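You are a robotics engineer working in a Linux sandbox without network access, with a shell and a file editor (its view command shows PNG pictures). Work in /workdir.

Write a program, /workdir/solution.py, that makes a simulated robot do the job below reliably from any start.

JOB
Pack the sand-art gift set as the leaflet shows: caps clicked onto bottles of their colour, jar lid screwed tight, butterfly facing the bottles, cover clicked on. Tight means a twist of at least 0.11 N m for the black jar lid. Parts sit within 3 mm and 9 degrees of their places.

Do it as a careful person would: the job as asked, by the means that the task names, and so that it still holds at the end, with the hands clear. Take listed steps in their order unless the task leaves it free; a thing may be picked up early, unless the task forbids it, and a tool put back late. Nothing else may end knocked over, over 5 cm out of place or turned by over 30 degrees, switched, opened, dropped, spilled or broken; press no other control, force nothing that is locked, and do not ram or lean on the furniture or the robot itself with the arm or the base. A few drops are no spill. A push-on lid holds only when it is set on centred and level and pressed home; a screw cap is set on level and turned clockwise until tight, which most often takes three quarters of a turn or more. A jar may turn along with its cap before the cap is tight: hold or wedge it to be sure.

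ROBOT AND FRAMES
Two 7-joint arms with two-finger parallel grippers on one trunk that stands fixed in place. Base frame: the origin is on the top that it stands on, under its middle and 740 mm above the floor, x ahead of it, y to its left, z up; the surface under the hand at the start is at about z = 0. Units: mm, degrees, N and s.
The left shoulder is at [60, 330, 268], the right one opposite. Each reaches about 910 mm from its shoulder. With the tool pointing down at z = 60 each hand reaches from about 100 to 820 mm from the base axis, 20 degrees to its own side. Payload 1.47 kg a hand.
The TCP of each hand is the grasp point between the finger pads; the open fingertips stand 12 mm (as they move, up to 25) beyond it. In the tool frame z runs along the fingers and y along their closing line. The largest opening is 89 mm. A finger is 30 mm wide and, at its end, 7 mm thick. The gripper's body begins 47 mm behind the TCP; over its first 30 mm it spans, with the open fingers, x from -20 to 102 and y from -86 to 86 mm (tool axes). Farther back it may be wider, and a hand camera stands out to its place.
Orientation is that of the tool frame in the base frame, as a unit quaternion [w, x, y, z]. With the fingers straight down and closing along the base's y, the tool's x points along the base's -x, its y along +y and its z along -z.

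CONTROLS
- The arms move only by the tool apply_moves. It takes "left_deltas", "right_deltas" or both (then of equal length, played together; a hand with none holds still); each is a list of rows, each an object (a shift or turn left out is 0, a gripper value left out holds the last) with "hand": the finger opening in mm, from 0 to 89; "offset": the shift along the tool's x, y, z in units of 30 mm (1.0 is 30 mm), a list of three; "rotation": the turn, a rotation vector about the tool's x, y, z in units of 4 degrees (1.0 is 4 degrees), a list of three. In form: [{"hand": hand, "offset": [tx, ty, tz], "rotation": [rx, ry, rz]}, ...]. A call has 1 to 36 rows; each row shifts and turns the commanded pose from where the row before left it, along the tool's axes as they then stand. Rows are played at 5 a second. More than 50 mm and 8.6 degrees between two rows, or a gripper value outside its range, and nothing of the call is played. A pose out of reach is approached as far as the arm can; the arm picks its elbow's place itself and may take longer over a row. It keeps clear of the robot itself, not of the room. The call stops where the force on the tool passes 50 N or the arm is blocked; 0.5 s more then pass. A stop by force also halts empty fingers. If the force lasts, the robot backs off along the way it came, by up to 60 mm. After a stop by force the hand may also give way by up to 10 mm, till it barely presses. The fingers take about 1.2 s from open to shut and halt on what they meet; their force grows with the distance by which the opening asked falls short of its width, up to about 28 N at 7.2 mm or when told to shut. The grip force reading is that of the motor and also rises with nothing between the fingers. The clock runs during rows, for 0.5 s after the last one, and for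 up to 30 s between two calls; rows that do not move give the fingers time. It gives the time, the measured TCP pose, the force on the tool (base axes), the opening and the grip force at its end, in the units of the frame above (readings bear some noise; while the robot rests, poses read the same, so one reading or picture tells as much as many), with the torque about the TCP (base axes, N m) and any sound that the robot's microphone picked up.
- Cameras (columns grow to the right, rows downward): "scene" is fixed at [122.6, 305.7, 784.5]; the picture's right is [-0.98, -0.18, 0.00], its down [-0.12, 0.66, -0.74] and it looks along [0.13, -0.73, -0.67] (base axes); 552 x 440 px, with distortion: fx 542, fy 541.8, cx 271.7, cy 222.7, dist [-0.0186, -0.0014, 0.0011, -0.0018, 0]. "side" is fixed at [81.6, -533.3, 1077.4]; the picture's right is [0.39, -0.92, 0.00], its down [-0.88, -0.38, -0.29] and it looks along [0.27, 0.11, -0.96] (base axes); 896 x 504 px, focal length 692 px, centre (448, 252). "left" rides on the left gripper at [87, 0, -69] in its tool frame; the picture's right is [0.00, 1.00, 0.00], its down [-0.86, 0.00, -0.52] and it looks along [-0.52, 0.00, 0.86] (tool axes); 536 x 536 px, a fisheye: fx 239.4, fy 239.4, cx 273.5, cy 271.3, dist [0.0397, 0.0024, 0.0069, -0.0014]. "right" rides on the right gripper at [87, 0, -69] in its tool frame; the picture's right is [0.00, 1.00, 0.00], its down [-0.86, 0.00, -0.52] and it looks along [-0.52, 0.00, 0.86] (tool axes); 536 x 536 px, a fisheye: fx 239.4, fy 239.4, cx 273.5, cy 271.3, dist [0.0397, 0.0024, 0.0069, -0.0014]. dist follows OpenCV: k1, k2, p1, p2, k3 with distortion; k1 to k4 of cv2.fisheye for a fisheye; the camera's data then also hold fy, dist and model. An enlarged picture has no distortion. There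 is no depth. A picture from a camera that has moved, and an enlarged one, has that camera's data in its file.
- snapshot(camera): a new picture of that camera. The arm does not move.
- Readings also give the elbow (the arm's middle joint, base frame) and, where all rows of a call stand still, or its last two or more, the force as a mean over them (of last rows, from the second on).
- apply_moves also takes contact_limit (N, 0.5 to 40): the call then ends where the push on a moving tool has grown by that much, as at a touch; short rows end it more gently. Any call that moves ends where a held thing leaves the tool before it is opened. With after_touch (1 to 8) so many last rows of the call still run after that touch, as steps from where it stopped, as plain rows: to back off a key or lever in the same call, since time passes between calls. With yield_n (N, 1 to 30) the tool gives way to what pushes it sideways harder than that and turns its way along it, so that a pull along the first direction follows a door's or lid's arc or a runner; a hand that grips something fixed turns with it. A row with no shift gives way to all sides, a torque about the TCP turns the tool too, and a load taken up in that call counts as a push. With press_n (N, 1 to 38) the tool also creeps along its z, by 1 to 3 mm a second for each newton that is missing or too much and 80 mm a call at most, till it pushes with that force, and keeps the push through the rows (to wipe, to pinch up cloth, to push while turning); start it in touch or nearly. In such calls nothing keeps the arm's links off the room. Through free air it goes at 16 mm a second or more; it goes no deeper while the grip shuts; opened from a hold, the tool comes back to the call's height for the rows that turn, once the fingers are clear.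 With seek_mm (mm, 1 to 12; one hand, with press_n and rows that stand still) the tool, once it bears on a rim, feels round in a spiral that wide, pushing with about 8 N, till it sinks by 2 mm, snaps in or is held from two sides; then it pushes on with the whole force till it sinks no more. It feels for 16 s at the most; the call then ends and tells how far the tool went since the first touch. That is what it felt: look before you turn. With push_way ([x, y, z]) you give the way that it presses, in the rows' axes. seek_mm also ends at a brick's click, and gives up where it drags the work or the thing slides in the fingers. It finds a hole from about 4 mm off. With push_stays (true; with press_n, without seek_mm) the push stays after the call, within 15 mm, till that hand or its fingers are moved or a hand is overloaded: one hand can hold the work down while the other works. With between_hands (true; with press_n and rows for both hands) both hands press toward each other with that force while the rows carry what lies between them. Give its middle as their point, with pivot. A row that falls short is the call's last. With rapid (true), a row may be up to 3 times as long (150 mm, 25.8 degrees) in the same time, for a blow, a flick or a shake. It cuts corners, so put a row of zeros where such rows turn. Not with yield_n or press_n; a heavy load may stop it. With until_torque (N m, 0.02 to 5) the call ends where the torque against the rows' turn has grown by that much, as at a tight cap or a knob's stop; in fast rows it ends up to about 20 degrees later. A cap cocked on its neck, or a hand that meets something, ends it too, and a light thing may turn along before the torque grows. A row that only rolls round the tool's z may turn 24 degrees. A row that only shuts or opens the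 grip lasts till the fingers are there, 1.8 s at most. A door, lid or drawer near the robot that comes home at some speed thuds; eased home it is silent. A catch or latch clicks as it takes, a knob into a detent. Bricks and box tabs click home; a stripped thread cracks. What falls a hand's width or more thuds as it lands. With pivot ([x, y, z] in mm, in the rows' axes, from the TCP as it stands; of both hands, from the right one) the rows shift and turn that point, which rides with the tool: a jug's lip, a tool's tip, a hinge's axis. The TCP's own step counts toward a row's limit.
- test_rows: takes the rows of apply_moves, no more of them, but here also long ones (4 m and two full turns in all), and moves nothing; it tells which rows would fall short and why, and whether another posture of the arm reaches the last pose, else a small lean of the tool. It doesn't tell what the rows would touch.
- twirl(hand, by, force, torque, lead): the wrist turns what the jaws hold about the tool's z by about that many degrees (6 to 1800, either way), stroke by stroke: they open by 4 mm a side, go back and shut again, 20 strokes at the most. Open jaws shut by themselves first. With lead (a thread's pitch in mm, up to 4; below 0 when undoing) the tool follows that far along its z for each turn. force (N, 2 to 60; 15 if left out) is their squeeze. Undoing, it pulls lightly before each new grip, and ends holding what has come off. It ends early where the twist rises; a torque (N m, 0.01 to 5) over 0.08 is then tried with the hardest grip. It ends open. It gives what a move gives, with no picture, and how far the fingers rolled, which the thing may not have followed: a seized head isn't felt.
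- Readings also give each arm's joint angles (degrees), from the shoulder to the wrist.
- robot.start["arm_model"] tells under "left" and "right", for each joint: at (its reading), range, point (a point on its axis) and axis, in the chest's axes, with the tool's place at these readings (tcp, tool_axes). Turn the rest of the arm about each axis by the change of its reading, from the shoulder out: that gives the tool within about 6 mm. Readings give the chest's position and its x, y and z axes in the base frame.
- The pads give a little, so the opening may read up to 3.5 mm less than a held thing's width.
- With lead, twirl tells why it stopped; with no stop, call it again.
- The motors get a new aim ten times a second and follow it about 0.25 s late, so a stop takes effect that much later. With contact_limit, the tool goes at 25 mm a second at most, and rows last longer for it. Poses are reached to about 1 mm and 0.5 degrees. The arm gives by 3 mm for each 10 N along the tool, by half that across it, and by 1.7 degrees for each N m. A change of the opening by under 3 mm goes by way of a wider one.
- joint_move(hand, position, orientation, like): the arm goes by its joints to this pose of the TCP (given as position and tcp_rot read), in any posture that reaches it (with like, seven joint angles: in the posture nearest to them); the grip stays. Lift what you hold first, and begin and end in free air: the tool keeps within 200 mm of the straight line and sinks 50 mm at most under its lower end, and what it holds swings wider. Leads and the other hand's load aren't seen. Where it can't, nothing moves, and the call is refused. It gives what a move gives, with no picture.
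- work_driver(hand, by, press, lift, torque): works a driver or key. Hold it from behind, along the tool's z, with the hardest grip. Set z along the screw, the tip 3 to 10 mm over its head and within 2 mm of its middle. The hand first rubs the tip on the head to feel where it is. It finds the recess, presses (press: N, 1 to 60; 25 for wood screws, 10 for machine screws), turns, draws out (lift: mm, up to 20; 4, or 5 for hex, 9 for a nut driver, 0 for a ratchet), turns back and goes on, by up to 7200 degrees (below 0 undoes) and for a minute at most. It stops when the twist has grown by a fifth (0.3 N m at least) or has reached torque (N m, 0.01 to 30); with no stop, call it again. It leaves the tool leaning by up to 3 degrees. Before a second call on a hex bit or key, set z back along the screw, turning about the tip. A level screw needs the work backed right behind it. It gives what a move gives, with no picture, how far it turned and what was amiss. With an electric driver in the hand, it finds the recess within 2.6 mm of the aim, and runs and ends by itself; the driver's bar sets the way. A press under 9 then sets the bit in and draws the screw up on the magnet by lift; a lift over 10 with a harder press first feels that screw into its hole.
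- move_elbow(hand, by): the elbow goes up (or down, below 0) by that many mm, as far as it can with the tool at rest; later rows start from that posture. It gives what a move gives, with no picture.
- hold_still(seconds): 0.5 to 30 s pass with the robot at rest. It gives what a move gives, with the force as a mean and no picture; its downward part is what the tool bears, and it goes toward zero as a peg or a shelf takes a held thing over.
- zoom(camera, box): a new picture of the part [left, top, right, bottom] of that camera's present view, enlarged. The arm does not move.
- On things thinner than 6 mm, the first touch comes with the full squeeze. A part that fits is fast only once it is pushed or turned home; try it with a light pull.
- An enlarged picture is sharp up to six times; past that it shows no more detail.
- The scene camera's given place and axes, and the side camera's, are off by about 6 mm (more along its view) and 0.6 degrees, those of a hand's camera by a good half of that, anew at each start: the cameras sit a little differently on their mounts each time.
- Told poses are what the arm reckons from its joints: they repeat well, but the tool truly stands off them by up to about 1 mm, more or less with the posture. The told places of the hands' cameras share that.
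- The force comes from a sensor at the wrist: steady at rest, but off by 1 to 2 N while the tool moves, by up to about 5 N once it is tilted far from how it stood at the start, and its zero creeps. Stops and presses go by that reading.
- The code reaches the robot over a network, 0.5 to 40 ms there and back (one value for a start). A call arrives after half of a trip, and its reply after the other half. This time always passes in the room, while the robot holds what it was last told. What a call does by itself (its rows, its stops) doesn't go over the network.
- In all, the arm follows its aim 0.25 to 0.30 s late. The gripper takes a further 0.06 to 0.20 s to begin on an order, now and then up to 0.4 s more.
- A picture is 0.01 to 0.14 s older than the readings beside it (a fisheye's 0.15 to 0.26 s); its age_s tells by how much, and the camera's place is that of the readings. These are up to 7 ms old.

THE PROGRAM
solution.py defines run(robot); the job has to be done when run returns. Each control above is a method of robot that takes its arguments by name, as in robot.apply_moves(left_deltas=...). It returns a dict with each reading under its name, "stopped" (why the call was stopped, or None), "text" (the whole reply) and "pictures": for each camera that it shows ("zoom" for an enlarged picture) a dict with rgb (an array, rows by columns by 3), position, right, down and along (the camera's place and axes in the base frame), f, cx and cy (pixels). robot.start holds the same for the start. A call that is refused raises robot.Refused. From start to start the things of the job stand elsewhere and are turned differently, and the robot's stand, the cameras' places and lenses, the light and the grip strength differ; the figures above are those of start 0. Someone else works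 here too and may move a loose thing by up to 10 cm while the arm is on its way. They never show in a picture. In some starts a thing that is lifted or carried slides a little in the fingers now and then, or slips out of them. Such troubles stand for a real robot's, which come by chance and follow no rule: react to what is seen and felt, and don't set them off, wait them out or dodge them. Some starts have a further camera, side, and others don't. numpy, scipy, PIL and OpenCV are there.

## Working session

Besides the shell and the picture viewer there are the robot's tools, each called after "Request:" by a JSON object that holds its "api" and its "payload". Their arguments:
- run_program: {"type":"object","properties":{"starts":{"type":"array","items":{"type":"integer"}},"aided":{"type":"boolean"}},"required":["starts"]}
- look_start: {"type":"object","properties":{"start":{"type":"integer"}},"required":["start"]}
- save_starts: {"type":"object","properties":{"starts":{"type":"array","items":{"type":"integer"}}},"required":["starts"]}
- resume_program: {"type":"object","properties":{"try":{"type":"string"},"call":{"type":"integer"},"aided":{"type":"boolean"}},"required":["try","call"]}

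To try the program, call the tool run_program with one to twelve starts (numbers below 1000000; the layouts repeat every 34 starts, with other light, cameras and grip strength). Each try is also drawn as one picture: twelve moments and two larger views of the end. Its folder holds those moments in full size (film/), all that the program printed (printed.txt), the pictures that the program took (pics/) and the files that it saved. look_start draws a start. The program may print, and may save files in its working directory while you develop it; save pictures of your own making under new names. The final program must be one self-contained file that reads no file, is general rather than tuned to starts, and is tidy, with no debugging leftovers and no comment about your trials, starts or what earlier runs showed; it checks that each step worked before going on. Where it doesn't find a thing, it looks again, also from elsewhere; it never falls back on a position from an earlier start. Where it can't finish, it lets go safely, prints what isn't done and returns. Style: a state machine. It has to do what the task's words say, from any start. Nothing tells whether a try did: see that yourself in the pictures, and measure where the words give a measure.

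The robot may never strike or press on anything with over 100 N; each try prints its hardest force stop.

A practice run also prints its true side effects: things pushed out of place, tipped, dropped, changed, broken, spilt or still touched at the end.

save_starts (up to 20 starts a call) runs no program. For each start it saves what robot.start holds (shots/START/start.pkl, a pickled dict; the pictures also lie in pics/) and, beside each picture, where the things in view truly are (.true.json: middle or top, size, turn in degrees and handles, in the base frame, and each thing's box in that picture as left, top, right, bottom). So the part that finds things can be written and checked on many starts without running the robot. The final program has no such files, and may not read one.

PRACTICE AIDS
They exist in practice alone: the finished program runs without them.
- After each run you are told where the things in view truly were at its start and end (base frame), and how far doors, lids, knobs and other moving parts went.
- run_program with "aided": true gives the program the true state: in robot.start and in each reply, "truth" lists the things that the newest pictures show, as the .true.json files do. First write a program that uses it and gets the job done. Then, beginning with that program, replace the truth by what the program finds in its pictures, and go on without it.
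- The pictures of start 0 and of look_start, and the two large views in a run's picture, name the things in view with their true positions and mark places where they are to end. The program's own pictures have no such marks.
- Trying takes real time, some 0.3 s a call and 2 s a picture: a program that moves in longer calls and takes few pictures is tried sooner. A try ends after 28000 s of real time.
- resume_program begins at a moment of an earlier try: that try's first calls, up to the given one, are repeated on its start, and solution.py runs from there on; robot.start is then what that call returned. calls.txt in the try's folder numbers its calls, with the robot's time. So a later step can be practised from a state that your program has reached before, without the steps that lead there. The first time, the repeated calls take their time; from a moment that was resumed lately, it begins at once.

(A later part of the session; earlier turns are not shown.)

```bash
cd /workdir; cat src/40_views.py src/45_shapes.py src/48_fitting.py src/50_room.py
```

```text
# ---------------------------------------------------------------- pictures

IMAGE_CIRCLE = 270


def camera_on(tool, mount_error):
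    return tool @ CAMERA_MOUNT @ Pose(mount_error[:3], turn(mount_error[3:]))


def in_sight(eye, points, solids):
    clear = np.ones(np.shape(points)[:-1], bool)
    for solid in solids:
        clear &= ~solid.hides(eye, points)
    return clear


class View:
    """A picture from a hand's camera. Its place follows from the tool's and the mounting error."""

    def __init__(self, picture, position, width, mount_error):
        self.rgb = picture["rgb"].astype(np.float32)
        axes = np.column_stack([picture["right"], picture["down"], picture["along"]])
        self.tool = Pose(position, Rotation.from_matrix(axes).as_matrix() @ CAMERA_MOUNT.R.T)
        self.pose = camera_on(self.tool, mount_error)
        self.hand = hand_solids(self.tool, width)
        self.focal = np.array([picture["f"], picture.get("fy", picture["f"])])
        self.centre = np.array([picture["cx"], picture["cy"]])
        self.bend = picture["dist"] if picture.get("model") == "fisheye" else None

    def frames(self, pixels):
        inside = np.all((pixels > 4) & (pixels < len(self.rgb) - 4), -1)
        return inside if self.bend is None else inside & (np.linalg.norm(pixels - self.centre, axis=-1) < IMAGE_CIRCLE)

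    def sees(self, points, solids=()):
        """Which points lie in the picture, hidden neither by the hand nor by the solids."""
        return self.frames(self.project(points)) & in_sight(self.pose.p, points, [*self.hand, *solids])

    def stretch(self, angle):
        return 1 + sum(k * angle ** (2 * i + 2) for i, k in enumerate(self.bend))

    def project(self, points):
        q = self.pose.local(points)
        if self.bend is None:
            return q[..., :2] / np.maximum(q[..., 2:], 1e-3) * self.focal + self.centre
        off_axis = np.maximum(np.hypot(q[..., :1], q[..., 1:2]), 1e-9)
        angle = np.arctan2(off_axis, q[..., 2:])
        return q[..., :2] / off_axis * angle * self.stretch(angle) * self.focal + self.centre

    def rays(self, pixels):
        flat = (np.asarray(pixels, float) - self.centre) / self.focal
        if self.bend is None:
            return unit(np.concatenate([flat, np.ones_like(flat[..., :1])], -1)) @ self.pose.R.T
        angle = bent = np.linalg.norm(flat, axis=-1, keepdims=True)
        for _ in range(6):
            angle = bent / self.stretch(angle)
        return np.concatenate([unit(flat) * np.sin(angle), np.cos(angle)], -1) @ self.pose.R.T

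    def on_level(self, pixels, z):
        rays = self.rays(pixels)
        return self.pose.p + rays * (z - self.pose.p[2]) / rays[..., 2:]

    def colours(self, pixels, image=None):
        """The picture's values at these pixels; zero outside it."""
        image = self.rgb if image is None else image
        flat = np.reshape(pixels, (-1, 2)).astype(np.float32)
        rows = np.vstack([flat, np.zeros((256 - len(flat) % 256, 2), np.float32)]).reshape(-1, 256, 2)
        values = cv2.remap(image, rows, None, cv2.INTER_LINEAR).reshape((-1,) + image.shape[2:])
        return values[:len(flat)].reshape(np.shape(pixels)[:-1] + image.shape[2:])
# ---------------------------------------------------------------- the shapes of the parts

Hold = namedtuple("Hold", "pose width cost")  # the part's pose in the tool frame, and the fingers' opening
Skin = namedtuple("Skin", "points normals paints")  # the normals' lengths are areas


class Turned:
    """A part that is round about its z axis.

    Each ring is (z, radius, paint up to the next ring). The fingers take it within a band (z, z,
    width), best the first. It can rest at the tilts in rests, and it rights itself when it is let go
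    leaning by up to lean degrees. It is brought home with the tool up to steepest degrees off its axis.
    """

    yaws = [0]

    def __init__(self, rings, bands, rests, grooves=(), lean=0, steepest=60):
        self.z, self.r = (np.array([ring[k] for ring in rings], float) for k in (0, 1))
        self.paints = [ring[2] for ring in rings[:-1]]
        self.normals = unit(np.column_stack([np.diff(self.z), -np.diff(self.r)]))
        self.bands, self.rests, self.grooves, self.lean, self.steepest = bands, rests, grooves, lean, steepest
        self.height, self.radius = self.z[-1], self.r.max()
        self.middle = np.array([0, 0, self.height / 2])
        self.size = np.hypot(self.radius, self.height / 2)
        around = heading(np.arange(0, 360, 22.5))
        self.outline = (self.r[:, None, None] * around + self.z[:, None, None] * UP).reshape(-1, 3)
        self.balls = np.array([(0, 0, z, self.radius)
                               for z in np.linspace(self.radius / 2, self.height - self.radius / 2, 5)])

    def radius_at(self, z):
        return np.interp(z, self.z + np.arange(len(self.z)) * 1e-6, self.r, -1, -1)

    def solids(self, pose):
        """Cylinders that cover it; nothing may pass under the overhang of an upright part."""
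        rises = np.nonzero(np.diff(self.z) > 0)[0]
        radii = np.maximum(self.r[rises], self.r[rises + 1])
        if pose.tilt < 10:
            radii = np.maximum.accumulate(radii[::-1])[::-1]
        return [Solid.cylinder(pose, r, self.z[rises[radii == r][0]], self.z[rises[radii == r][-1] + 1])
                for r in np.unique(radii)]

    @cached_property
    def holds(self):
        """The ways to hold it: by its side at any pitch, or by its two ends."""
        found = [hold._replace(cost=hold.cost + 30 * k)
                 for k, band in enumerate(self.bands) for hold in self.side_holds(*band)]
        if 90 in self.rests:
            for side, across, depth in product((-1, 1), range(-12, 13, 3), (3, 5, 8)):
                R = np.column_stack([side * Y, side * UP, X])
                place = self.middle + R @ (across, 0, depth - fingertip(self.height))
                found.append(Hold(Pose(place, R).inverse(), self.height, 40 + abs(across) - depth))
        return found

    def side_holds(self, low, high, width):
        zs, tip = np.arange(low + 0.25, high, 0.5), fingertip(width)
        wanted, step = min(high - low - 1, 20), 1.5 if high - low < 20 else 3
        for pitch, across in product(range(-170, 181, 10), np.arange(-15, 15.1, 3)):
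            R = tool_axes(0, pitch)
            for along in np.arange(low - 21, high + 21, step):
                pose = Pose(np.array([across, 0, along]) - R[:, 2] * (tip - 6), R).inverse()
                x, _, z = pose.at(zs[:, None] * UP).T
                inset = np.minimum(15 - np.abs(x), tip - z)
                held = (inset > 2) & (z > tip - 38)
                if held.sum() < 8:
                    continue
                sideways, wide, deep = pose.at(self.outline).T
                in_palm = (abs(sideways) < 24) & (deep < tip - 42)
                in_fingers = (abs(sideways) < 16) & (abs(wide) > width / 2 + 1.5) & (deep < tip + 1)
                if not np.any(in_palm | in_fingers):
                    yield Hold(pose, width, 40 * max(1 - held.sum() / 2 / wanted, 0) + 4 * max(7 - inset[held].max(), 0)
                               + 0.4 * abs(x[held].mean()) + 0.2 * abs(zs[held].mean() - self.height / 2))

    def twins(self, pose, step=15):
        """The poses that look the same as this one, the first with its y level."""
        R = spin(2, np.degrees(np.arctan2(pose.axis[1], pose.axis[0]))) @ spin(1, pose.tilt)
        return [Pose(pose.p, R @ own) for own in spin(2, np.arange(0, 360, step))]

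    def can_seat(self, hold):
        """Whether it can be brought home in this hold: by its first band, and leaning little enough."""
        return hold.width == self.bands[0][2] and angle_between(hold.pose.axis, -UP) < self.steepest + 1

    @cached_property
    def skin(self):
        spacing, found = np.sqrt(self.radius * (self.radius + self.height)) / 6, []
        for i, (outward, upward) in enumerate(self.normals):
            length = np.hypot(self.z[i + 1] - self.z[i], self.r[i + 1] - self.r[i])
            rows = int(np.ceil(length / spacing))
            for k in range(rows):
                z, r = (a[i] + (a[i + 1] - a[i]) * (k + 0.5) / rows for a in (self.z, self.r))
                count = max(int(2 * np.pi * r / spacing), 3)
                area = length / rows * 2 * np.pi * r / count
                found += [(r * out + z * UP, (outward * out + upward * UP) * area, self.paints[i])
                          for out in heading((np.arange(count) + k / 2) * 360 / count)]
        return Skin(*map(np.array, zip(*found)))

    def edges(self, eye):
        """Points and directions of the edges that show from the eye, all in the part's frame."""
        away, bearing = np.hypot(*eye[:2]), np.degrees(np.arctan2(eye[1], eye[0]))
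        found = [circle((0, 0, z), r) for z, r in self.grooves if (eye[2] - z) * (z - self.height / 2) > 0]
        for i, (outward, upward) in enumerate(self.normals):
            lean = self.r[i] * outward - upward * (eye[2] - self.z[i])
            if abs(lean) < outward * away and self.z[i + 1] - self.z[i] > 2:
                for side in (-1, 1):
                    out = heading(bearing + side * np.degrees(np.arccos(lean / outward / away)))
                    found.append(segment(*(self.r[j] * out + self.z[j] * UP for j in (i, i + 1))))
            if i:
                ring, along = circle((0, 0, self.z[i]), self.r[i])
                sight = unit(eye - ring)
                facing = [n[0] * np.sum(unit(ring * [1, 1, 0]) * sight, 1) + n[1] * sight[:, 2] > 0
                          for n in self.normals[i - 1:i + 1]]
                marked = self.paints[i] != self.paints[i - 1] or self.normals[i] @ self.normals[i - 1] < 0.4
                shows = facing[0] | facing[1] if marked else facing[0] ^ facing[1]
                found.append((ring[shows], along[shows]))
        points, directions = map(np.vstack, zip(*found))
        path = points[:, None] + unit(eye - points)[:, None] * np.arange(1.5, 60, 2)[:, None]
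        shows = np.all(np.hypot(path[..., 0], path[..., 1]) > self.radius_at(path[..., 2]) - 0.3, 1)
        return points[shows], directions[shows]


class Slab:
    """A part that is known by a painted box, which the fingers take across its x from above.

    The box stands on a clear body, if there is one. Its +x face is painted back.
    """

    lean, steepest = 0, 20

    def __init__(self, size, rests, back="own", body=(0, 0, 0), chamfer=0.0):
        self.half, self.rests, self.back, self.chamfer = np.array(size) / 2, rests, back, chamfer
        self.height, self.size = body[2] + size[2], np.linalg.norm(self.half)
        self.middle = np.array([0, 0, self.height - self.half[2]])
        self.yaws = range(0, 360, 15)
        self.boxes = [(self.middle - self.half, self.middle + self.half)]
        if body[2]:
            self.boxes.append((np.array(body) * [-0.5, -0.5, 0], np.array(body) * [0.5, 0.5, 1]))
        self.outline = np.array([corner for box in self.boxes for corner in product(*zip(*box))])
        low, high = self.boxes[-1]
        steps = [np.linspace(a + 6, b - 6, int((b - a) / 22) + 1) for a, b in zip(low, high)]
        self.balls = np.array([(*p, 9) for p in product(*steps) if np.any((p < low + 7) | (p > high - 7))])

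    def solids(self, pose):
        return [Solid(pose, *box) for box in self.boxes]

    @cached_property
    def holds(self):
        width, found = 2 * self.half[0], []
        depth = min(2 * self.half[2] - 3, 26)
        for yaw, pitch in product((90, 270), range(-40, 41, 10)):
            R = tool_axes(yaw, pitch)
            tips = (self.height - depth + 15 * abs(R[2, 0])) * UP
            found.append(Hold(Pose(tips - R[:, 2] * fingertip(width), R).inverse(), width, 0.5 * abs(pitch)))
        return found

    def twins(self, pose, step=180):
        return [pose] + [Pose(pose.p, pose.R @ spin(2, 180))] * (self.back == "own")

    def can_seat(self, hold):
        return angle_between(hold.pose.axis, -UP) < self.steepest + 1

    @cached_property
    def skin(self):
        found = []
        for k, side in product(range(3), (-1, 1)):
            counts = np.where(np.arange(3) == k, 1, np.ceil(self.half * 12 / self.size).clip(3)).astype(int)
            normal = side * np.eye(3)[k]
            area = 4 * self.half.prod() / self.half[k] / counts.prod()
            found += [(self.middle + self.half * (normal + (2 * np.array(cell) + 1) / counts - 1), normal * area,
                       self.back if normal[0] > 0 else "own") for cell in np.ndindex(*counts)]
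        return Skin(*map(np.array, zip(*found)))

    def edges(self, eye):
        found, half = [], self.half - self.chamfer
        for signs in product((-1, 0, 1), repeat=3):
            along, middle = 1 - np.abs(signs), self.middle + half * signs
            if along.sum() == 1 and np.any((eye - middle) * signs > 0):
                found.append(segment(middle - half * along, middle + half * along))
        return tuple(map(np.vstack, zip(*found)))


def circle(centre, radius):
    angles = np.linspace(0, 360, int(radius * 4) + 4, endpoint=False)
    return np.array(centre) + radius * heading(angles), heading(angles + 90)


def segment(a, b):
    points = np.linspace(a, b, int(np.linalg.norm(b - a) / 1.5) + 2)[1:-1]
    return points, np.tile(unit(b - a), (len(points), 1))


BOTTLE = Turned([(0, 0, "own"), (0, 12.5, "own"), (1.5, 14, "own"), (37, 14, "white"), (40, 14, "white"),
                 (44, 11.3, "white"), (44, 7.4, "white"), (51.5, 7.4, "white"), (53, 6.2, "foil"), (53, 0, "")],
                bands=[(2, 40, 28)], rests=(0, 90), lean=8)
CAP = Turned([(0, 0, "own"), (0, 11, "own"), (13, 11, "own"), (15.5, 4, "own"), (25, 2.2, "own"), (25, 0, "")],
             bands=[(0, 13, 22), (16, 25, 6.5)], rests=(0, 90, 127), grooves=[(0, 7.8)], lean=25, steepest=20)
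JAR = Turned([(0, 0, "own"), (0, 17.3, "own"), (1.5, 19, "own"), (34, 19, "own"), (34, 15.8, "foil"),
              (42, 15.5, "foil"), (42, 0, "")], bands=[(2, 34, 38)], rests=(0, 90, 180), lean=15)
LID = Turned([(0, 0, "own"), (0, 20.2, "own"), (11.3, 20.2, "own"), (12, 19.5, "own"), (12, 0, "")],
             bands=[(0, 11.5, 40.4)], rests=(0, 90, 180), grooves=[(0, 16.5)], lean=30, steepest=20)
FUNNEL = Turned([(0, 0, "own"), (0, 6.3, "own"), (14, 6.3, "own"), (14, 10.5, "own"),
                 (35, 20, "own"), (44, 20, "own"), (44, 0, "")],
                bands=[(35, 44, 40)], rests=(0, 68, 180), grooves=[(44, 18)])
TUBE = Turned([(0, 0, "own"), (0, 8, "own"), (1, 9, "own"), (60, 9, "white"), (68, 9, "white"),
               (68, 0, "")], bands=[(2, 68, 18)], rests=(0, 90))
BRUSH = Turned([(0, 0, "own"), (0, 6.4, "own"), (41, 6.4, "foil"), (52, 6.6, "bristles"), (64, 8, "bristles"),
                (70, 4.5, "bristles"), (70, 0, "")], bands=[(46, 70, 16)], rests=(0, 91))
CARD = Slab((12, 118, 77), rests=(0, 90), back="plain")
COVER = Slab((16, 60, 18), rests=(0,), body=(148, 208, 85), chamfer=0.5)
# ---------------------------------------------------------------- fitting shapes to pictures


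def edge_strengths(view, pixels, across):
    """How sharply the colour changes at even steps across each edge point."""
    colours = view.colours(pixels[:, None] + across[:, None] * EDGE_STEPS[:, None])
    level = colours.mean(-1, keepdims=True)
    shade = np.concatenate([level, 2 * (colours - level)], -1) / (level.mean(1, keepdims=True) + 40)
    strength = np.linalg.norm(ndimage.gaussian_filter1d(shade, 1.5, axis=1, order=1), axis=-1)
    return np.maximum(strength - 0.7 * ndimage.uniform_filter1d(strength, 13, axis=1), 0)


EDGE_STEPS = np.linspace(-1, 1, 61)


def fit_edges(views, shape, place, spread, reach=6.0, rounds=4, solids=()):
    """Finds the numbers x for which the shape, at place(x, view), lies on the edges in the views.

    Each number is thought to be zero within its spread. Also gives the share of edges that were found.
    """
    spread = np.array(spread, float)
    x, share = np.zeros(len(spread)), 0.0
    for span in np.geomspace(reach, 1.8, rounds):
        slopes, strengths = [], []
        for view in views:
            pose = place(x, view)
            points, directions = shape.edges(pose.local(view.pose.p))
            shown = view.sees(pose.at(points), solids)
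            points, directions = points[shown], directions[shown]
            if len(points) < 10:
                continue
            pixels = view.project(pose.at(points))
            normals = unit(view.project(pose.at(points + 0.1 * directions)) - pixels)[:, ::-1] * [1, -1]
            scale = view.focal[0] / np.linalg.norm(pose.at(points) - view.pose.p, axis=1, keepdims=True)
            moved = [view.project(place(x + 0.01 * step, view).at(points)) for step in np.eye(len(x))]
            slopes.append(np.sum((moved - pixels) * normals, -1).T / scale / 0.01)
            strengths.append(edge_strengths(view, pixels, normals * scale * span))
        if not slopes:
            return x, 0.0
        slopes, strengths, offsets = np.vstack(slopes), np.vstack(strengths), EDGE_STEPS * span
        strengths = (strengths / (strengths + 0.02)) ** 2
        change = np.zeros(len(x))
        for blur in np.geomspace(span / 2.5, span / 8, 14):
            near = strengths * np.exp(-0.5 * ((offsets - (slopes @ change)[:, None]) / blur) ** 2)
            mass = near.sum(1)
            weights, aims = mass / (mass + 0.15), near @ offsets / (mass + 1e-9)
            prior = np.diag((2 * blur / spread) ** 2)
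            change = np.linalg.solve(slopes.T * weights @ slopes + prior, slopes.T @ (weights * aims) - prior @ x)
        x, share = x + change, np.mean(np.minimum(near.max(1) / 0.15, 1))
    return x, share
# ---------------------------------------------------------------- the work place, in the tray's frame

COLOURS = ["red", "yellow", "green", "blue", "pink"]
MAT_TOP, TRAY_TOP, WELL_FLOOR = 12.2, 34.0, 18.0
MAT = ((-209, -321, 0), (98, 361, MAT_TOP))
WELLS = {colour: (20, 76 - 38 * i, 14.7) for i, colour in enumerate(COLOURS)}
WELLS.update(jar=(-40, 70, 19.7), funnel=(-40, 10, 7.1), tube=(-40, -38, 9.7), brush=(-40, -78, 7.1))
DOTS = [(-3, WELLS[colour][1], 5) for colour in COLOURS]
SLOT = ((49, -60), (63, 60))
RINGS = [(-145, -12.5, 13.5), (-145, 62.5, 17), (-145, 137.5, 15)]


class Room:
    """What stands fixed round the tray. The tray's frame lies under its middle, level with the table."""

    def __init__(self, tray):
        self.tray = tray
        self.table = Solid(tray, (-900, -1500, -300), (900, 1500, 0))
        self.mat = Solid(tray, *MAT)
        self.insert = Solid(tray, (-70, -100, 0), (70, 100, TRAY_TOP))
        self.brackets = Solid(tray, (-84, -114, 0), (84, 114, 24))
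        self.rings = [Solid.cylinder(tray + tray.R @ (x, y, 0), r, 0, MAT_TOP + 17) for x, y, r in RINGS]
        self.holder = Solid(tray, (-159, 216, 0), (-131, 299, MAT_TOP + 20))
        self.leaflet = Solid(tray @ Pose((113, 0, 0), spin(1, 30)), (0, -196, 0), (70, 227, 320))
        self.bins = [Solid(tray, (-215, 388, 0), (-15, 700, 40)), Solid(tray, (-15, 455, 0), (200, 700, 40))]
        self.walls = [Solid(tray, (-900, -900, -300), (900, -337, 2000)),
                      Solid(tray, (330, -900, -300), (900, 1500, 2000))]
        self.stand = [Solid(Pose((0, 0, 0)), (-120, -50, 0), (80, 50, 190)),
                      Solid(Pose((0, 0, 0)), (-160, -35, 0), (0, 35, 950))]
        self.work_area = Solid(tray, (-330, -340, 0), (200, 400, 120))
        self.grounds = [self.table, self.mat]
        self.supports = [*self.grounds, self.insert]
        self.furniture = [self.insert, self.brackets, *self.rings, self.holder, self.leaflet,
                          *self.bins, *self.walls, *self.stand]
        self.painted = ([("sticks", solid) for solid in (*self.rings, self.holder)]
                        + [(None, solid) for solid in (self.leaflet, *self.bins, *self.stand)])

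    def floor(self, points):
        """The height of the table, the mat or the tray under the points."""
        p = self.tray.local(points)[..., :2]
        on_mat, on_tray = np.all((p > MAT[0][:2]) & (p < MAT[1][:2]), -1), np.all(np.abs(p) < (70, 100), -1)
        return self.tray.p[2] + np.where(on_tray, TRAY_TOP, MAT_TOP * on_mat)


class TrayTop:
    """The holes and dots in the tray's top."""

    def edges(self, eye):
        circles = [circle((x, y, TRAY_TOP), r) for x, y, r in [*WELLS.values(), *DOTS]]
        return [np.vstack(part) for part in zip(*circles)]

    def picture(self, points):
        x, y = points[..., 0], points[..., 1]
        bright = (np.abs(x) < 70) & (np.abs(y) < 100)
        bright &= ~np.all((points[..., :2] > SLOT[0]) & (points[..., :2] < SLOT[1]), -1)
        for well in WELLS.values():
            bright &= np.hypot(x - well[0], y - well[1]) > well[2]
        return cv2.GaussianBlur(bright.astype(np.float32), (0, 0), 1)


def level_grid(low, high, z, step):
    xs, ys = (np.arange(low[k], high[k] + step / 2, step) for k in (0, 1))
    return np.stack(np.broadcast_arrays(xs[:, None], ys, z), -1)


def spot_tray(view):
    """How well the tray's top matches in this view, and where."""
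    grid, patch = level_grid((150, -700), (700, 200), TRAY_TOP, 2), level_grid((-76, -106), (76, 106), 0, 2)
    grey = np.log(view.colours(view.project(grid)).mean(-1) + 10)
    found = []
    for yaw in range(-12, 13, 4):
        match = cv2.matchTemplate(grey, TrayTop().picture(patch @ spin(2, yaw)), cv2.TM_CCOEFF_NORMED)
        i, j = np.unravel_index(np.argmax(match), match.shape)
        middle = grid[i + len(patch) // 2, j + patch.shape[1] // 2]
        found.append((match[i, j], Pose(middle * [1, 1, 0], spin(2, yaw))))
    return max(found, key=lambda pair: pair[0])


def calibrate(views, tray):
    """The camera's mounting error, the tray's place and the share of edges found, from views of the tray."""
    def shifted(x):
        return Pose(tray.p + x[6:9], spin(2, x[9]) @ tray.R)

    def place(x, view):
        return view.pose @ camera_on(view.tool, x[:6]).inverse() @ shifted(x)

    x, share = fit_edges(views, TrayTop(), place, [5, 5, 8, 0.6, 0.6, 0.6, 20, 20, 0.15, 4], reach=10, rounds=7)
    return x[:6], shifted(x), share
```

```bash
cd /workdir; cat src/52_finding.py src/60_planner.py
```

```text
# ---------------------------------------------------------------- finding parts by their paint

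Paint = namedtuple("Paint", "hue saturation brightness weight")  # four numbers each: no, yes, yes, no
ANY, LIT = (-999, -998, 998, 999), (0.05, 0.25, 98, 99)
PAINTS = {
    "red": Paint((-8, -1, 11, 18), (0.15, 0.45, 2, 3), LIT, 1),
    "orange": Paint((10, 16, 28, 34), (0.55, 0.75, 2, 3), LIT, 1),
    "sticks": Paint((16, 26, 41, 50), (0.12, 0.28, 0.5, 0.65), (0.1, 0.3, 0.8, 1.2), 1),
    "gold": Paint((30, 38, 49, 56), (0.17, 0.45, 2, 3), LIT, 1),
    "yellow": Paint((35, 41, 51, 56), (0.25, 0.58, 2, 3), LIT, 1),
    "lime": Paint((50, 55, 65, 72), (0.2, 0.38, 2, 3), LIT, 1),
    "green": Paint((82, 104, 150, 165), (0.12, 0.31, 2, 3), LIT, 1),
    "teal": Paint((155, 167, 187, 198), (0.18, 0.45, 2, 3), LIT, 1),
    "blue": Paint((198, 210, 235, 248), (0.1, 0.34, 2, 3), LIT, 1),
    "purple": Paint((248, 260, 290, 300), (0.14, 0.32, 2, 3), LIT, 1),
    "pink": Paint((-56, -42, -7, 1), (0.1, 0.32, 2, 3), LIT, 1),
    "black": Paint(ANY, (-2, -1, 0.15, 0.4), (-2, -1, 0.42, 0.95), 1),
    "bristles": Paint((-15, 5, 35, 55), (0.05, 0.2, 0.45, 0.6), (-2, -1, 0.6, 0.95), 0.5),
    "white": Paint(ANY, (-2, -1, 0.05, 0.22), (0.35, 1.15, 98, 99), 0.3),
    "foil": Paint(ANY, (-2, -1, 0.2, 0.4), ANY, 0),
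    "plain": Paint(ANY, ANY, ANY, 0),
}
MAT_TINT = np.array([0.94, 1.0, 0.98])
Match = namedtuple("Match", "score share pose")  # the area that fits the paints, in all and as a share


def white_point(views, room):
    """The colour that grey has in these views, judged by the mat."""
    grid = room.tray.at(level_grid(*np.array(MAT)[:, :2], MAT_TOP, 10)).reshape(-1, 3)
    seen = [view.colours(view.project(grid[view.sees(grid, room.furniture)])) for view in views]
    return (np.median(np.vstack(seen), 0) / MAT_TINT).astype(np.float32)


class Evidence:
    """What a view says for or against a paint at each pixel."""

    def __init__(self, view, white):
        self.view, self.maps, self.masks = view, {}, {}
        size = len(view.rgb)
        hsv = cv2.cvtColor(cv2.GaussianBlur(view.rgb, (0, 0), 0.7 if view.bend is not None else 2) / white,
                           cv2.COLOR_RGB2HSV)
        pixels = np.stack(np.meshgrid(*[np.arange(1.5, size, 4)] * 2), -1)
        self.far = view.pose.p + 3000 * view.rays(pixels)
        self.inside = view.frames(pixels)
        hsv[..., 0] -= 360 * (hsv[..., 0] > 303)
        hsv[..., 2] /= np.median(hsv[2::4, 2::4, 2][view.sees(self.far) | (pixels[..., 1] < 4)])
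        self.hsv = hsv

    def votes(self, name):
        if name not in self.maps:
            paint = PAINTS[name]
            votes = np.min([np.interp(self.hsv[..., k], paint[k], (-1, 1, 1, -1)) for k in range(3)], 0)
            self.maps[name] = np.minimum(votes, votes * paint.weight).astype(np.float32)
        return self.maps[name]

    def free_of(self, solids):
        """Where none of the solids shows."""
        for solid in solids:
            if solid not in self.masks:
                self.masks[solid] = ~solid.hides(self.view.pose.p, self.far)
        free = np.all([self.inside] + [self.masks[solid] for solid in solids], 0)
        return cv2.resize(free.astype(np.float32), self.hsv.shape[:2])

    def sheet(self, paints, known):
        """A layer of votes for each paint, and a last one for where no known thing shows.

        A known thing, given as (paint, solid), may hide a part, and may pass for one of a like paint.
        """
        known = [*known, *(("black", solid) for solid in self.view.hand)]
        free = self.free_of([solid for _, solid in known])
        layers = [self.votes(paint) * np.where(self.votes(paint) < 0, free, self.free_of(
            [solid for other, solid in known if looks_like(paint, other)])) for paint in paints]
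        return np.dstack(layers + [free])


def looks_like(paint, other):
    """Whether a thing in the other paint, or in many (None), can be taken for this paint."""
    if other is None or PAINTS[paint].hue == ANY:
        return True
    a, b = PAINTS[paint].hue, PAINTS[other].hue
    return b != ANY and a[1] < b[3] and b[0] < a[2]


class Finder:
    """Looks for one part in some views."""

    def __init__(self, part, evidence, known, room):
        self.shape, self.room = part.shape, room
        skin = self.shape.skin
        paints, self.layers = np.unique(skin.paints, return_inverse=True)
        self.own = list(paints).index("own")
        paints = [part.paint if paint == "own" else paint for paint in paints]
        self.gains = np.array([PAINTS[paint].weight for paint in paints])[self.layers]
        self.areas = np.linalg.norm(skin.normals, axis=1)
        self.sheets = [(e.view, e.sheet(paints, known)) for e in evidence]

    def weigh(self, middles, R):
        """For each pose: the area that fits less that which doesn't, and the most that this could be."""
        skin, turned = self.shape.skin, R.transpose(0, 2, 1)
        points, normals = middles[:, None] + (skin.points - self.shape.middle) @ turned, skin.normals @ turned
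        score, most = np.zeros((2, len(middles)))
        normals = normals * (self.room.insert.distance(points) > 0)[..., None]
        for view, sheet in self.sheets:
            nearness = min(1, 300 / np.linalg.norm(middles[0] - view.pose.p)) ** 3
            if nearness > 0.15:
                facing = np.sum(normals * unit(view.pose.p - points), -1)
                area = nearness * np.maximum(facing - 0.2 * self.areas, 0)
                values = view.colours(view.project(points), sheet)
                votes = values[:, np.arange(len(self.layers)), self.layers]
                score += np.sum(area * votes, 1)
                most += np.sum(area * np.maximum(values[..., -1] * self.gains, votes), 1)
        return score, most

    def match(self, pose):
        score, most = self.weigh(pose.at(self.shape.middle)[None], pose.R[None])
        return Match(score[0], score[0] / (most[0] + 30), pose)

    def spots(self, grid, count):
        """The places in the grid above which most of the part's own paint shows."""
        grid = grid + (self.room.floor(grid) + max(self.shape.middle[2] - 12, 10))[..., None] * UP
        amount = 0
        for view, sheet in self.sheets:
            patches = cv2.GaussianBlur(np.maximum(sheet[..., self.own], 0), (0, 0), view.focal[0] / 70)
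            amount += view.colours(view.project(grid), patches) * (np.linalg.norm(grid - view.pose.p, axis=-1) < 480)
        peaks = (amount == ndimage.maximum_filter(amount, 9)) & (amount > max(0.1, 0.15 * amount.max()))
        return grid[peaks][np.argsort(-amount[peaks])[:count]]

    def guesses(self, spot):
        """The best resting pose near the spot for each tilt that the part can have."""
        found = []
        for tilt in self.shape.rests + (30,) * (self.shape.lean > 20):
            yaws = range(0, 360, 30) if tilt % 180 else self.shape.yaws
            shifts = level_grid((-2, -2), (2, 2), 0, 1 if len(yaws) > 1 else 0.4).reshape(-1, 3)
            shifts *= min(self.shape.size / 4, 8)
            R = np.repeat(spin(2, yaws) @ spin(1, tilt), len(shifts), 0)
            middles = spot + np.tile(shifts, (len(yaws), 1))
            middles[:, 2] = self.room.floor(middles) - np.min((self.shape.outline - self.shape.middle) @ R[0, 2])
            scores = self.weigh(middles, R)[0]
            found.append((scores.max(), middles[scores.argmax()], R[scores.argmax()], tilt % 180 == 0))
        return found

    def improve(self, middle, R, level):
        """Climbs from a guess to the best match near it. A level guess stays level and on the ground."""
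        rng, x = np.random.default_rng(0), np.zeros(6)
        spread = np.array([4, 4, 0, 0, 0, 8.0] if level else [4, 4, 3, 10, 10, 10.0])
        for _ in range(8):
            tries = x + rng.normal(size=(30 if level else 70, 6)) * spread
            middles, turns = middle + tries[:, :3], turn(tries[:, 3:]) @ R
            scores, most = self.weigh(middles, turns)
            outlines = middles[:, None] + (self.shape.outline - self.shape.middle) @ turns.transpose(0, 2, 1)
            gaps = clearance(outlines, np.zeros(1), self.room.supports)
            best = tries[np.argsort(0.02 * most * np.minimum(np.abs(gaps), 6) - scores)[:len(tries) // 6]]
            x, spread = best.mean(0), 0.3 * spread + 0.7 * np.sqrt(np.mean((best - x) ** 2, 0))
        return self.match(Pose(middle + x[:3], turn(x[3:]) @ R) @ Pose(-self.shape.middle))

    def search(self, grid, places, tilts):
        """Matches above a level grid: at so many places, with so many tilts each. The best comes first."""
        guesses = [guess for spot in self.spots(grid, places)
                   for guess in sorted(self.guesses(spot), key=lambda guess: -guess[0])[:tilts]]
        least = -0.5 * abs(max([guess[0] for guess in guesses], default=0)) - 200
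        matches = [self.improve(*guess[1:]) for guess in guesses if guess[0] > least]
        return sorted((match for match in matches if match.score > 0), key=lambda match: -match.score)


def share_out(offers):
    """Of (part, match) offers, those that explain most while no part has two places and no place two parts."""
    middles = np.array([match.pose.at(part.shape.middle) for part, match in offers])
    near = np.array([clearance(middles[:, None], np.zeros(1), part.shape.solids(match.pose)) < 5
                     for part, match in offers])
    rivals = np.triu(near | near.T | [[a is b for a, _ in offers] for b, _ in offers], 1)
    pairs = np.eye(len(offers))[np.argwhere(rivals)].sum(1)
    chosen = milp([-match.score * match.share ** 0.5 for _, match in offers], integrality=1, bounds=(0, 1),
                  constraints=(pairs, 0, 1)).x
    return dict(offer for offer, taken in zip(offers, chosen) if taken > 0.5)


def nudged(shape, pose, x):
    """The pose shifted by x[:3] and turned about the shape's middle by x[3:]."""
    return Pose(pose.at(shape.middle) + x[:3], turn(x[3:]) @ pose.R) @ Pose(-shape.middle)


def fit_pose(views, shape, pose, spread, solids=(), reach=5.0):
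    """The pose nearby in which the shape lies on the edges in the views, and the share of edges found."""
    x, share = fit_edges(views, shape, lambda x, _: nudged(shape, pose, x), spread, reach, solids=solids)
    return nudged(shape, pose, x), share


ANY_WAY, ON_LEVEL = (4, 4, 4, 10, 10, 10), (4, 4, 0.1, 0.01, 0.01, 10)  # how far a fit may shift and turn a part
SLIGHTLY, IN_SEAT = (1.5, 1.5, 0.1, 0.01, 0.01, 2), (0.5, 0.5, 3, 1, 1, 2)
# ---------------------------------------------------------------- choosing how to take and put a part

SPARE_OPENINGS, GROUND_GAP, SIDE_GAP, MOST_LEAN = (10.0, 5.0), 1.2, 2.0, 72
MOST_COST = 600
READY = np.array([0, -20, 0, 140, 0, 70, 0])
Station = namedtuple("Station", "part tool opening lift posture cost")  # the posture is that of the lifted tool
Move = namedtuple("Move", "hold take put cost seats", defaults=[False])


def load_balls(shape, in_hand):
    return np.column_stack([in_hand.at(shape.balls[:, :3]), shape.balls[:, 3]])


@lru_cache(maxsize=None)
def hand_sweep(width, opening):
    """Balls that cover the hand both at this opening and shut on a part of this width."""
    return np.unique(np.vstack([hand_balls(width), hand_balls(opening)]), axis=0)


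class Site:
    """The poses in which a part may be taken or put, and what each would cost with a given hold.

    Where the poses are not quite the part's own, the open fingers must also clear its true solids.
    """

    def __init__(self, arm, shape, poses, grounds, solids, costs=0.0, spare=SPARE_OPENINGS[0], true_solids=()):
        self.arm, self.shape, self.poses, self.grounds, self.solids = arm, shape, poses, grounds, solids
        self.p, self.R = np.array([o.p for o in poses]), np.array([o.R for o in poses])
        self.costs, self.spare, self.true_solids, self.reach_costs = costs, spare, true_solids, {}

    def rough_costs(self, holds):
        """For each hold and pose, what the tool's lean costs; infinite where a fingertip would be in the table."""
        lean = np.degrees(np.arccos(np.clip(-np.array([hold.pose.R[2] for hold in holds]) @ self.R[:, 2].T, -1, 1)))
        corners = np.array([hold.pose.local([(x, y, fingertip(hold.width)) for x in (-15, 15)
                                             for y in (-hold.width / 2, hold.width / 2)]) for hold in holds])
        lowest = self.p[:, 2] + np.min(corners @ self.R[:, 2].T, 1)
        return np.where((lean < MOST_LEAN) & (lowest > GROUND_GAP), 0.3 * lean + 0.004 * lean ** 2 + self.costs, np.inf)

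    def hand_costs(self, hold, rough):
        """The cost of each pose for the hand alone; infinite where it has no room."""
        opening, costs = hold.width + self.spare, rough.copy()
        swept, opened = hand_sweep(hold.width, opening), hand_sweep(opening, opening)
        for balls, solids, least, wanted in ((swept, self.grounds, GROUND_GAP, 3.0), (swept, self.solids, SIDE_GAP, 8.0),
                                             (opened, self.true_solids, GROUND_GAP, 2.5)):
            left = np.isfinite(costs)
            if left.any() and solids:
                centres = self.p[left, None] + hold.pose.local(balls[:, :3]) @ self.R[left].transpose(0, 2, 1)
                gap = clearance(centres, balls[:, 3], solids, wanted)
                costs[left] += np.where(gap > least, 3 * (wanted - gap), np.inf)
        return costs

    def station(self, hold, i):
        """Where the arm stands to take or put the part in pose i."""
        tool, solids = self.poses[i] @ hold.pose.inverse(), self.grounds + self.solids
        loaded = Space(self.arm, solids, hold.width + self.spare, load_balls(self.shape, hold.pose))
        bare = Space(self.arm, solids + self.shape.solids(self.poses[i]), hold.width + self.spare)
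        lifts = np.arange(40.0, 165.0, 10.0)
        raised = [tool + lift * UP for lift in lifts]
        gaps = np.minimum(np.minimum(loaded.hand_gap(raised), bare.hand_gap(raised)), TRAVEL_MARGIN + 2)
        lift = lifts[np.argmax(gaps > gaps.max() - 1)]
        posture, cost = bare.best_posture(tool + lift * UP, READY, [tool + lift / 2 * UP, tool])
        return Station(self.poses[i], tool, hold.width + self.spare, lift, posture, cost + 2 * np.clip(cost - 60, 0, 50))

    def best_station(self, hold):
        i = self.cheapest(hold, self.hand_costs(hold, self.rough_costs([hold])[0]), MOST_COST)[1]
        station = None if i is None else self.station(hold, i)
        return station if station and station.posture is not None else None

    def cheapest(self, hold, costs, bound):
        """The cost and the number of the best pose, the arm's posture counted in."""
        best = (bound, None)
        for i in np.argsort(costs)[:24]:
            if costs[i] + 8 >= best[0]:
                break
            key = (i, *np.round(hold.pose.R.ravel(), 2), *np.round(hold.pose.p / 20))
            if key not in self.reach_costs:
                self.reach_costs[key] = self.station(hold, i).cost
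            best = min(best, (costs[i] + self.reach_costs[key], i), key=lambda pair: pair[0])
        return best


def best_move(holds, source, target):
    """The best way to take a part at one site and put it at another; None if there is none."""
    takes, puts = source.rough_costs(holds), target.rough_costs(holds)
    bounds = np.array([hold.cost for hold in holds]) + takes.min(1) + puts.min(1)
    best = Move(None, None, None, MOST_COST)
    for k in np.argsort(bounds):
        hold = holds[k]
        if bounds[k] + 30 >= best.cost:
            break
        take = source.hand_costs(hold, takes[k])
        put = target.hand_costs(hold, puts[k]) if np.isfinite(take).any() else take
        if hold.cost + take.min() + put.min() + 30 >= best.cost:
            continue
        take_cost, i = source.cheapest(hold, take, best.cost - hold.cost - put.min() - 15)
        put_cost, j = (np.inf, None) if i is None else target.cheapest(hold, put, best.cost - hold.cost - take_cost)
        if j is not None:
            stations = source.station(hold, i), target.station(hold, j)
            if all(station.posture is not None for station in stations):
                best = Move(hold, *stations, hold.cost + take_cost + put_cost)
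    return best if best.hold else None


def resting(shape, spot, R):
    """The pose in which the shape, so turned, touches the ground with its middle over the spot."""
    return Pose(spot - (R @ shape.middle) * [1, 1, 0] - np.min(shape.outline @ R[2]) * UP, R)


def free_spots(room, solids, near, count=6):
    """Roomy places on the mat or the table, and a cost for each."""
    grid = room.tray.at(level_grid((-300, -270), (70, 340), 0, 15)).reshape(-1, 3)
    grid[:, 2] = room.floor(grid)
    level = np.ptp(room.floor(grid[:, None] + 34 * heading(np.arange(0, 360, 45))), axis=1) == 0
    room_left = clearance(grid[:, None] + 10 * UP, 0, solids, 75.0)
    from_arm = np.linalg.norm((grid - SHOULDERS["right"])[:, :2], axis=1)
    headroom = clearance(grid[:, None] + np.outer((200, 300), UP), 0, solids, 170.0)
    cost = (0.8 * (75 - room_left) + 0.3 * (170 - headroom) + 0.4 * np.maximum(230 - from_arm, 0)
            + 0.04 * np.linalg.norm(grid - near, axis=1))
    cost[~level | (room_left < 38)] = np.inf
    spots = []
    while len(spots) < count and np.isfinite(cost).any():
        spots.append((grid[np.argmin(cost)], cost.min()))
        cost[np.linalg.norm(grid - spots[-1][0], axis=1) < 45] = np.inf
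    return spots
```

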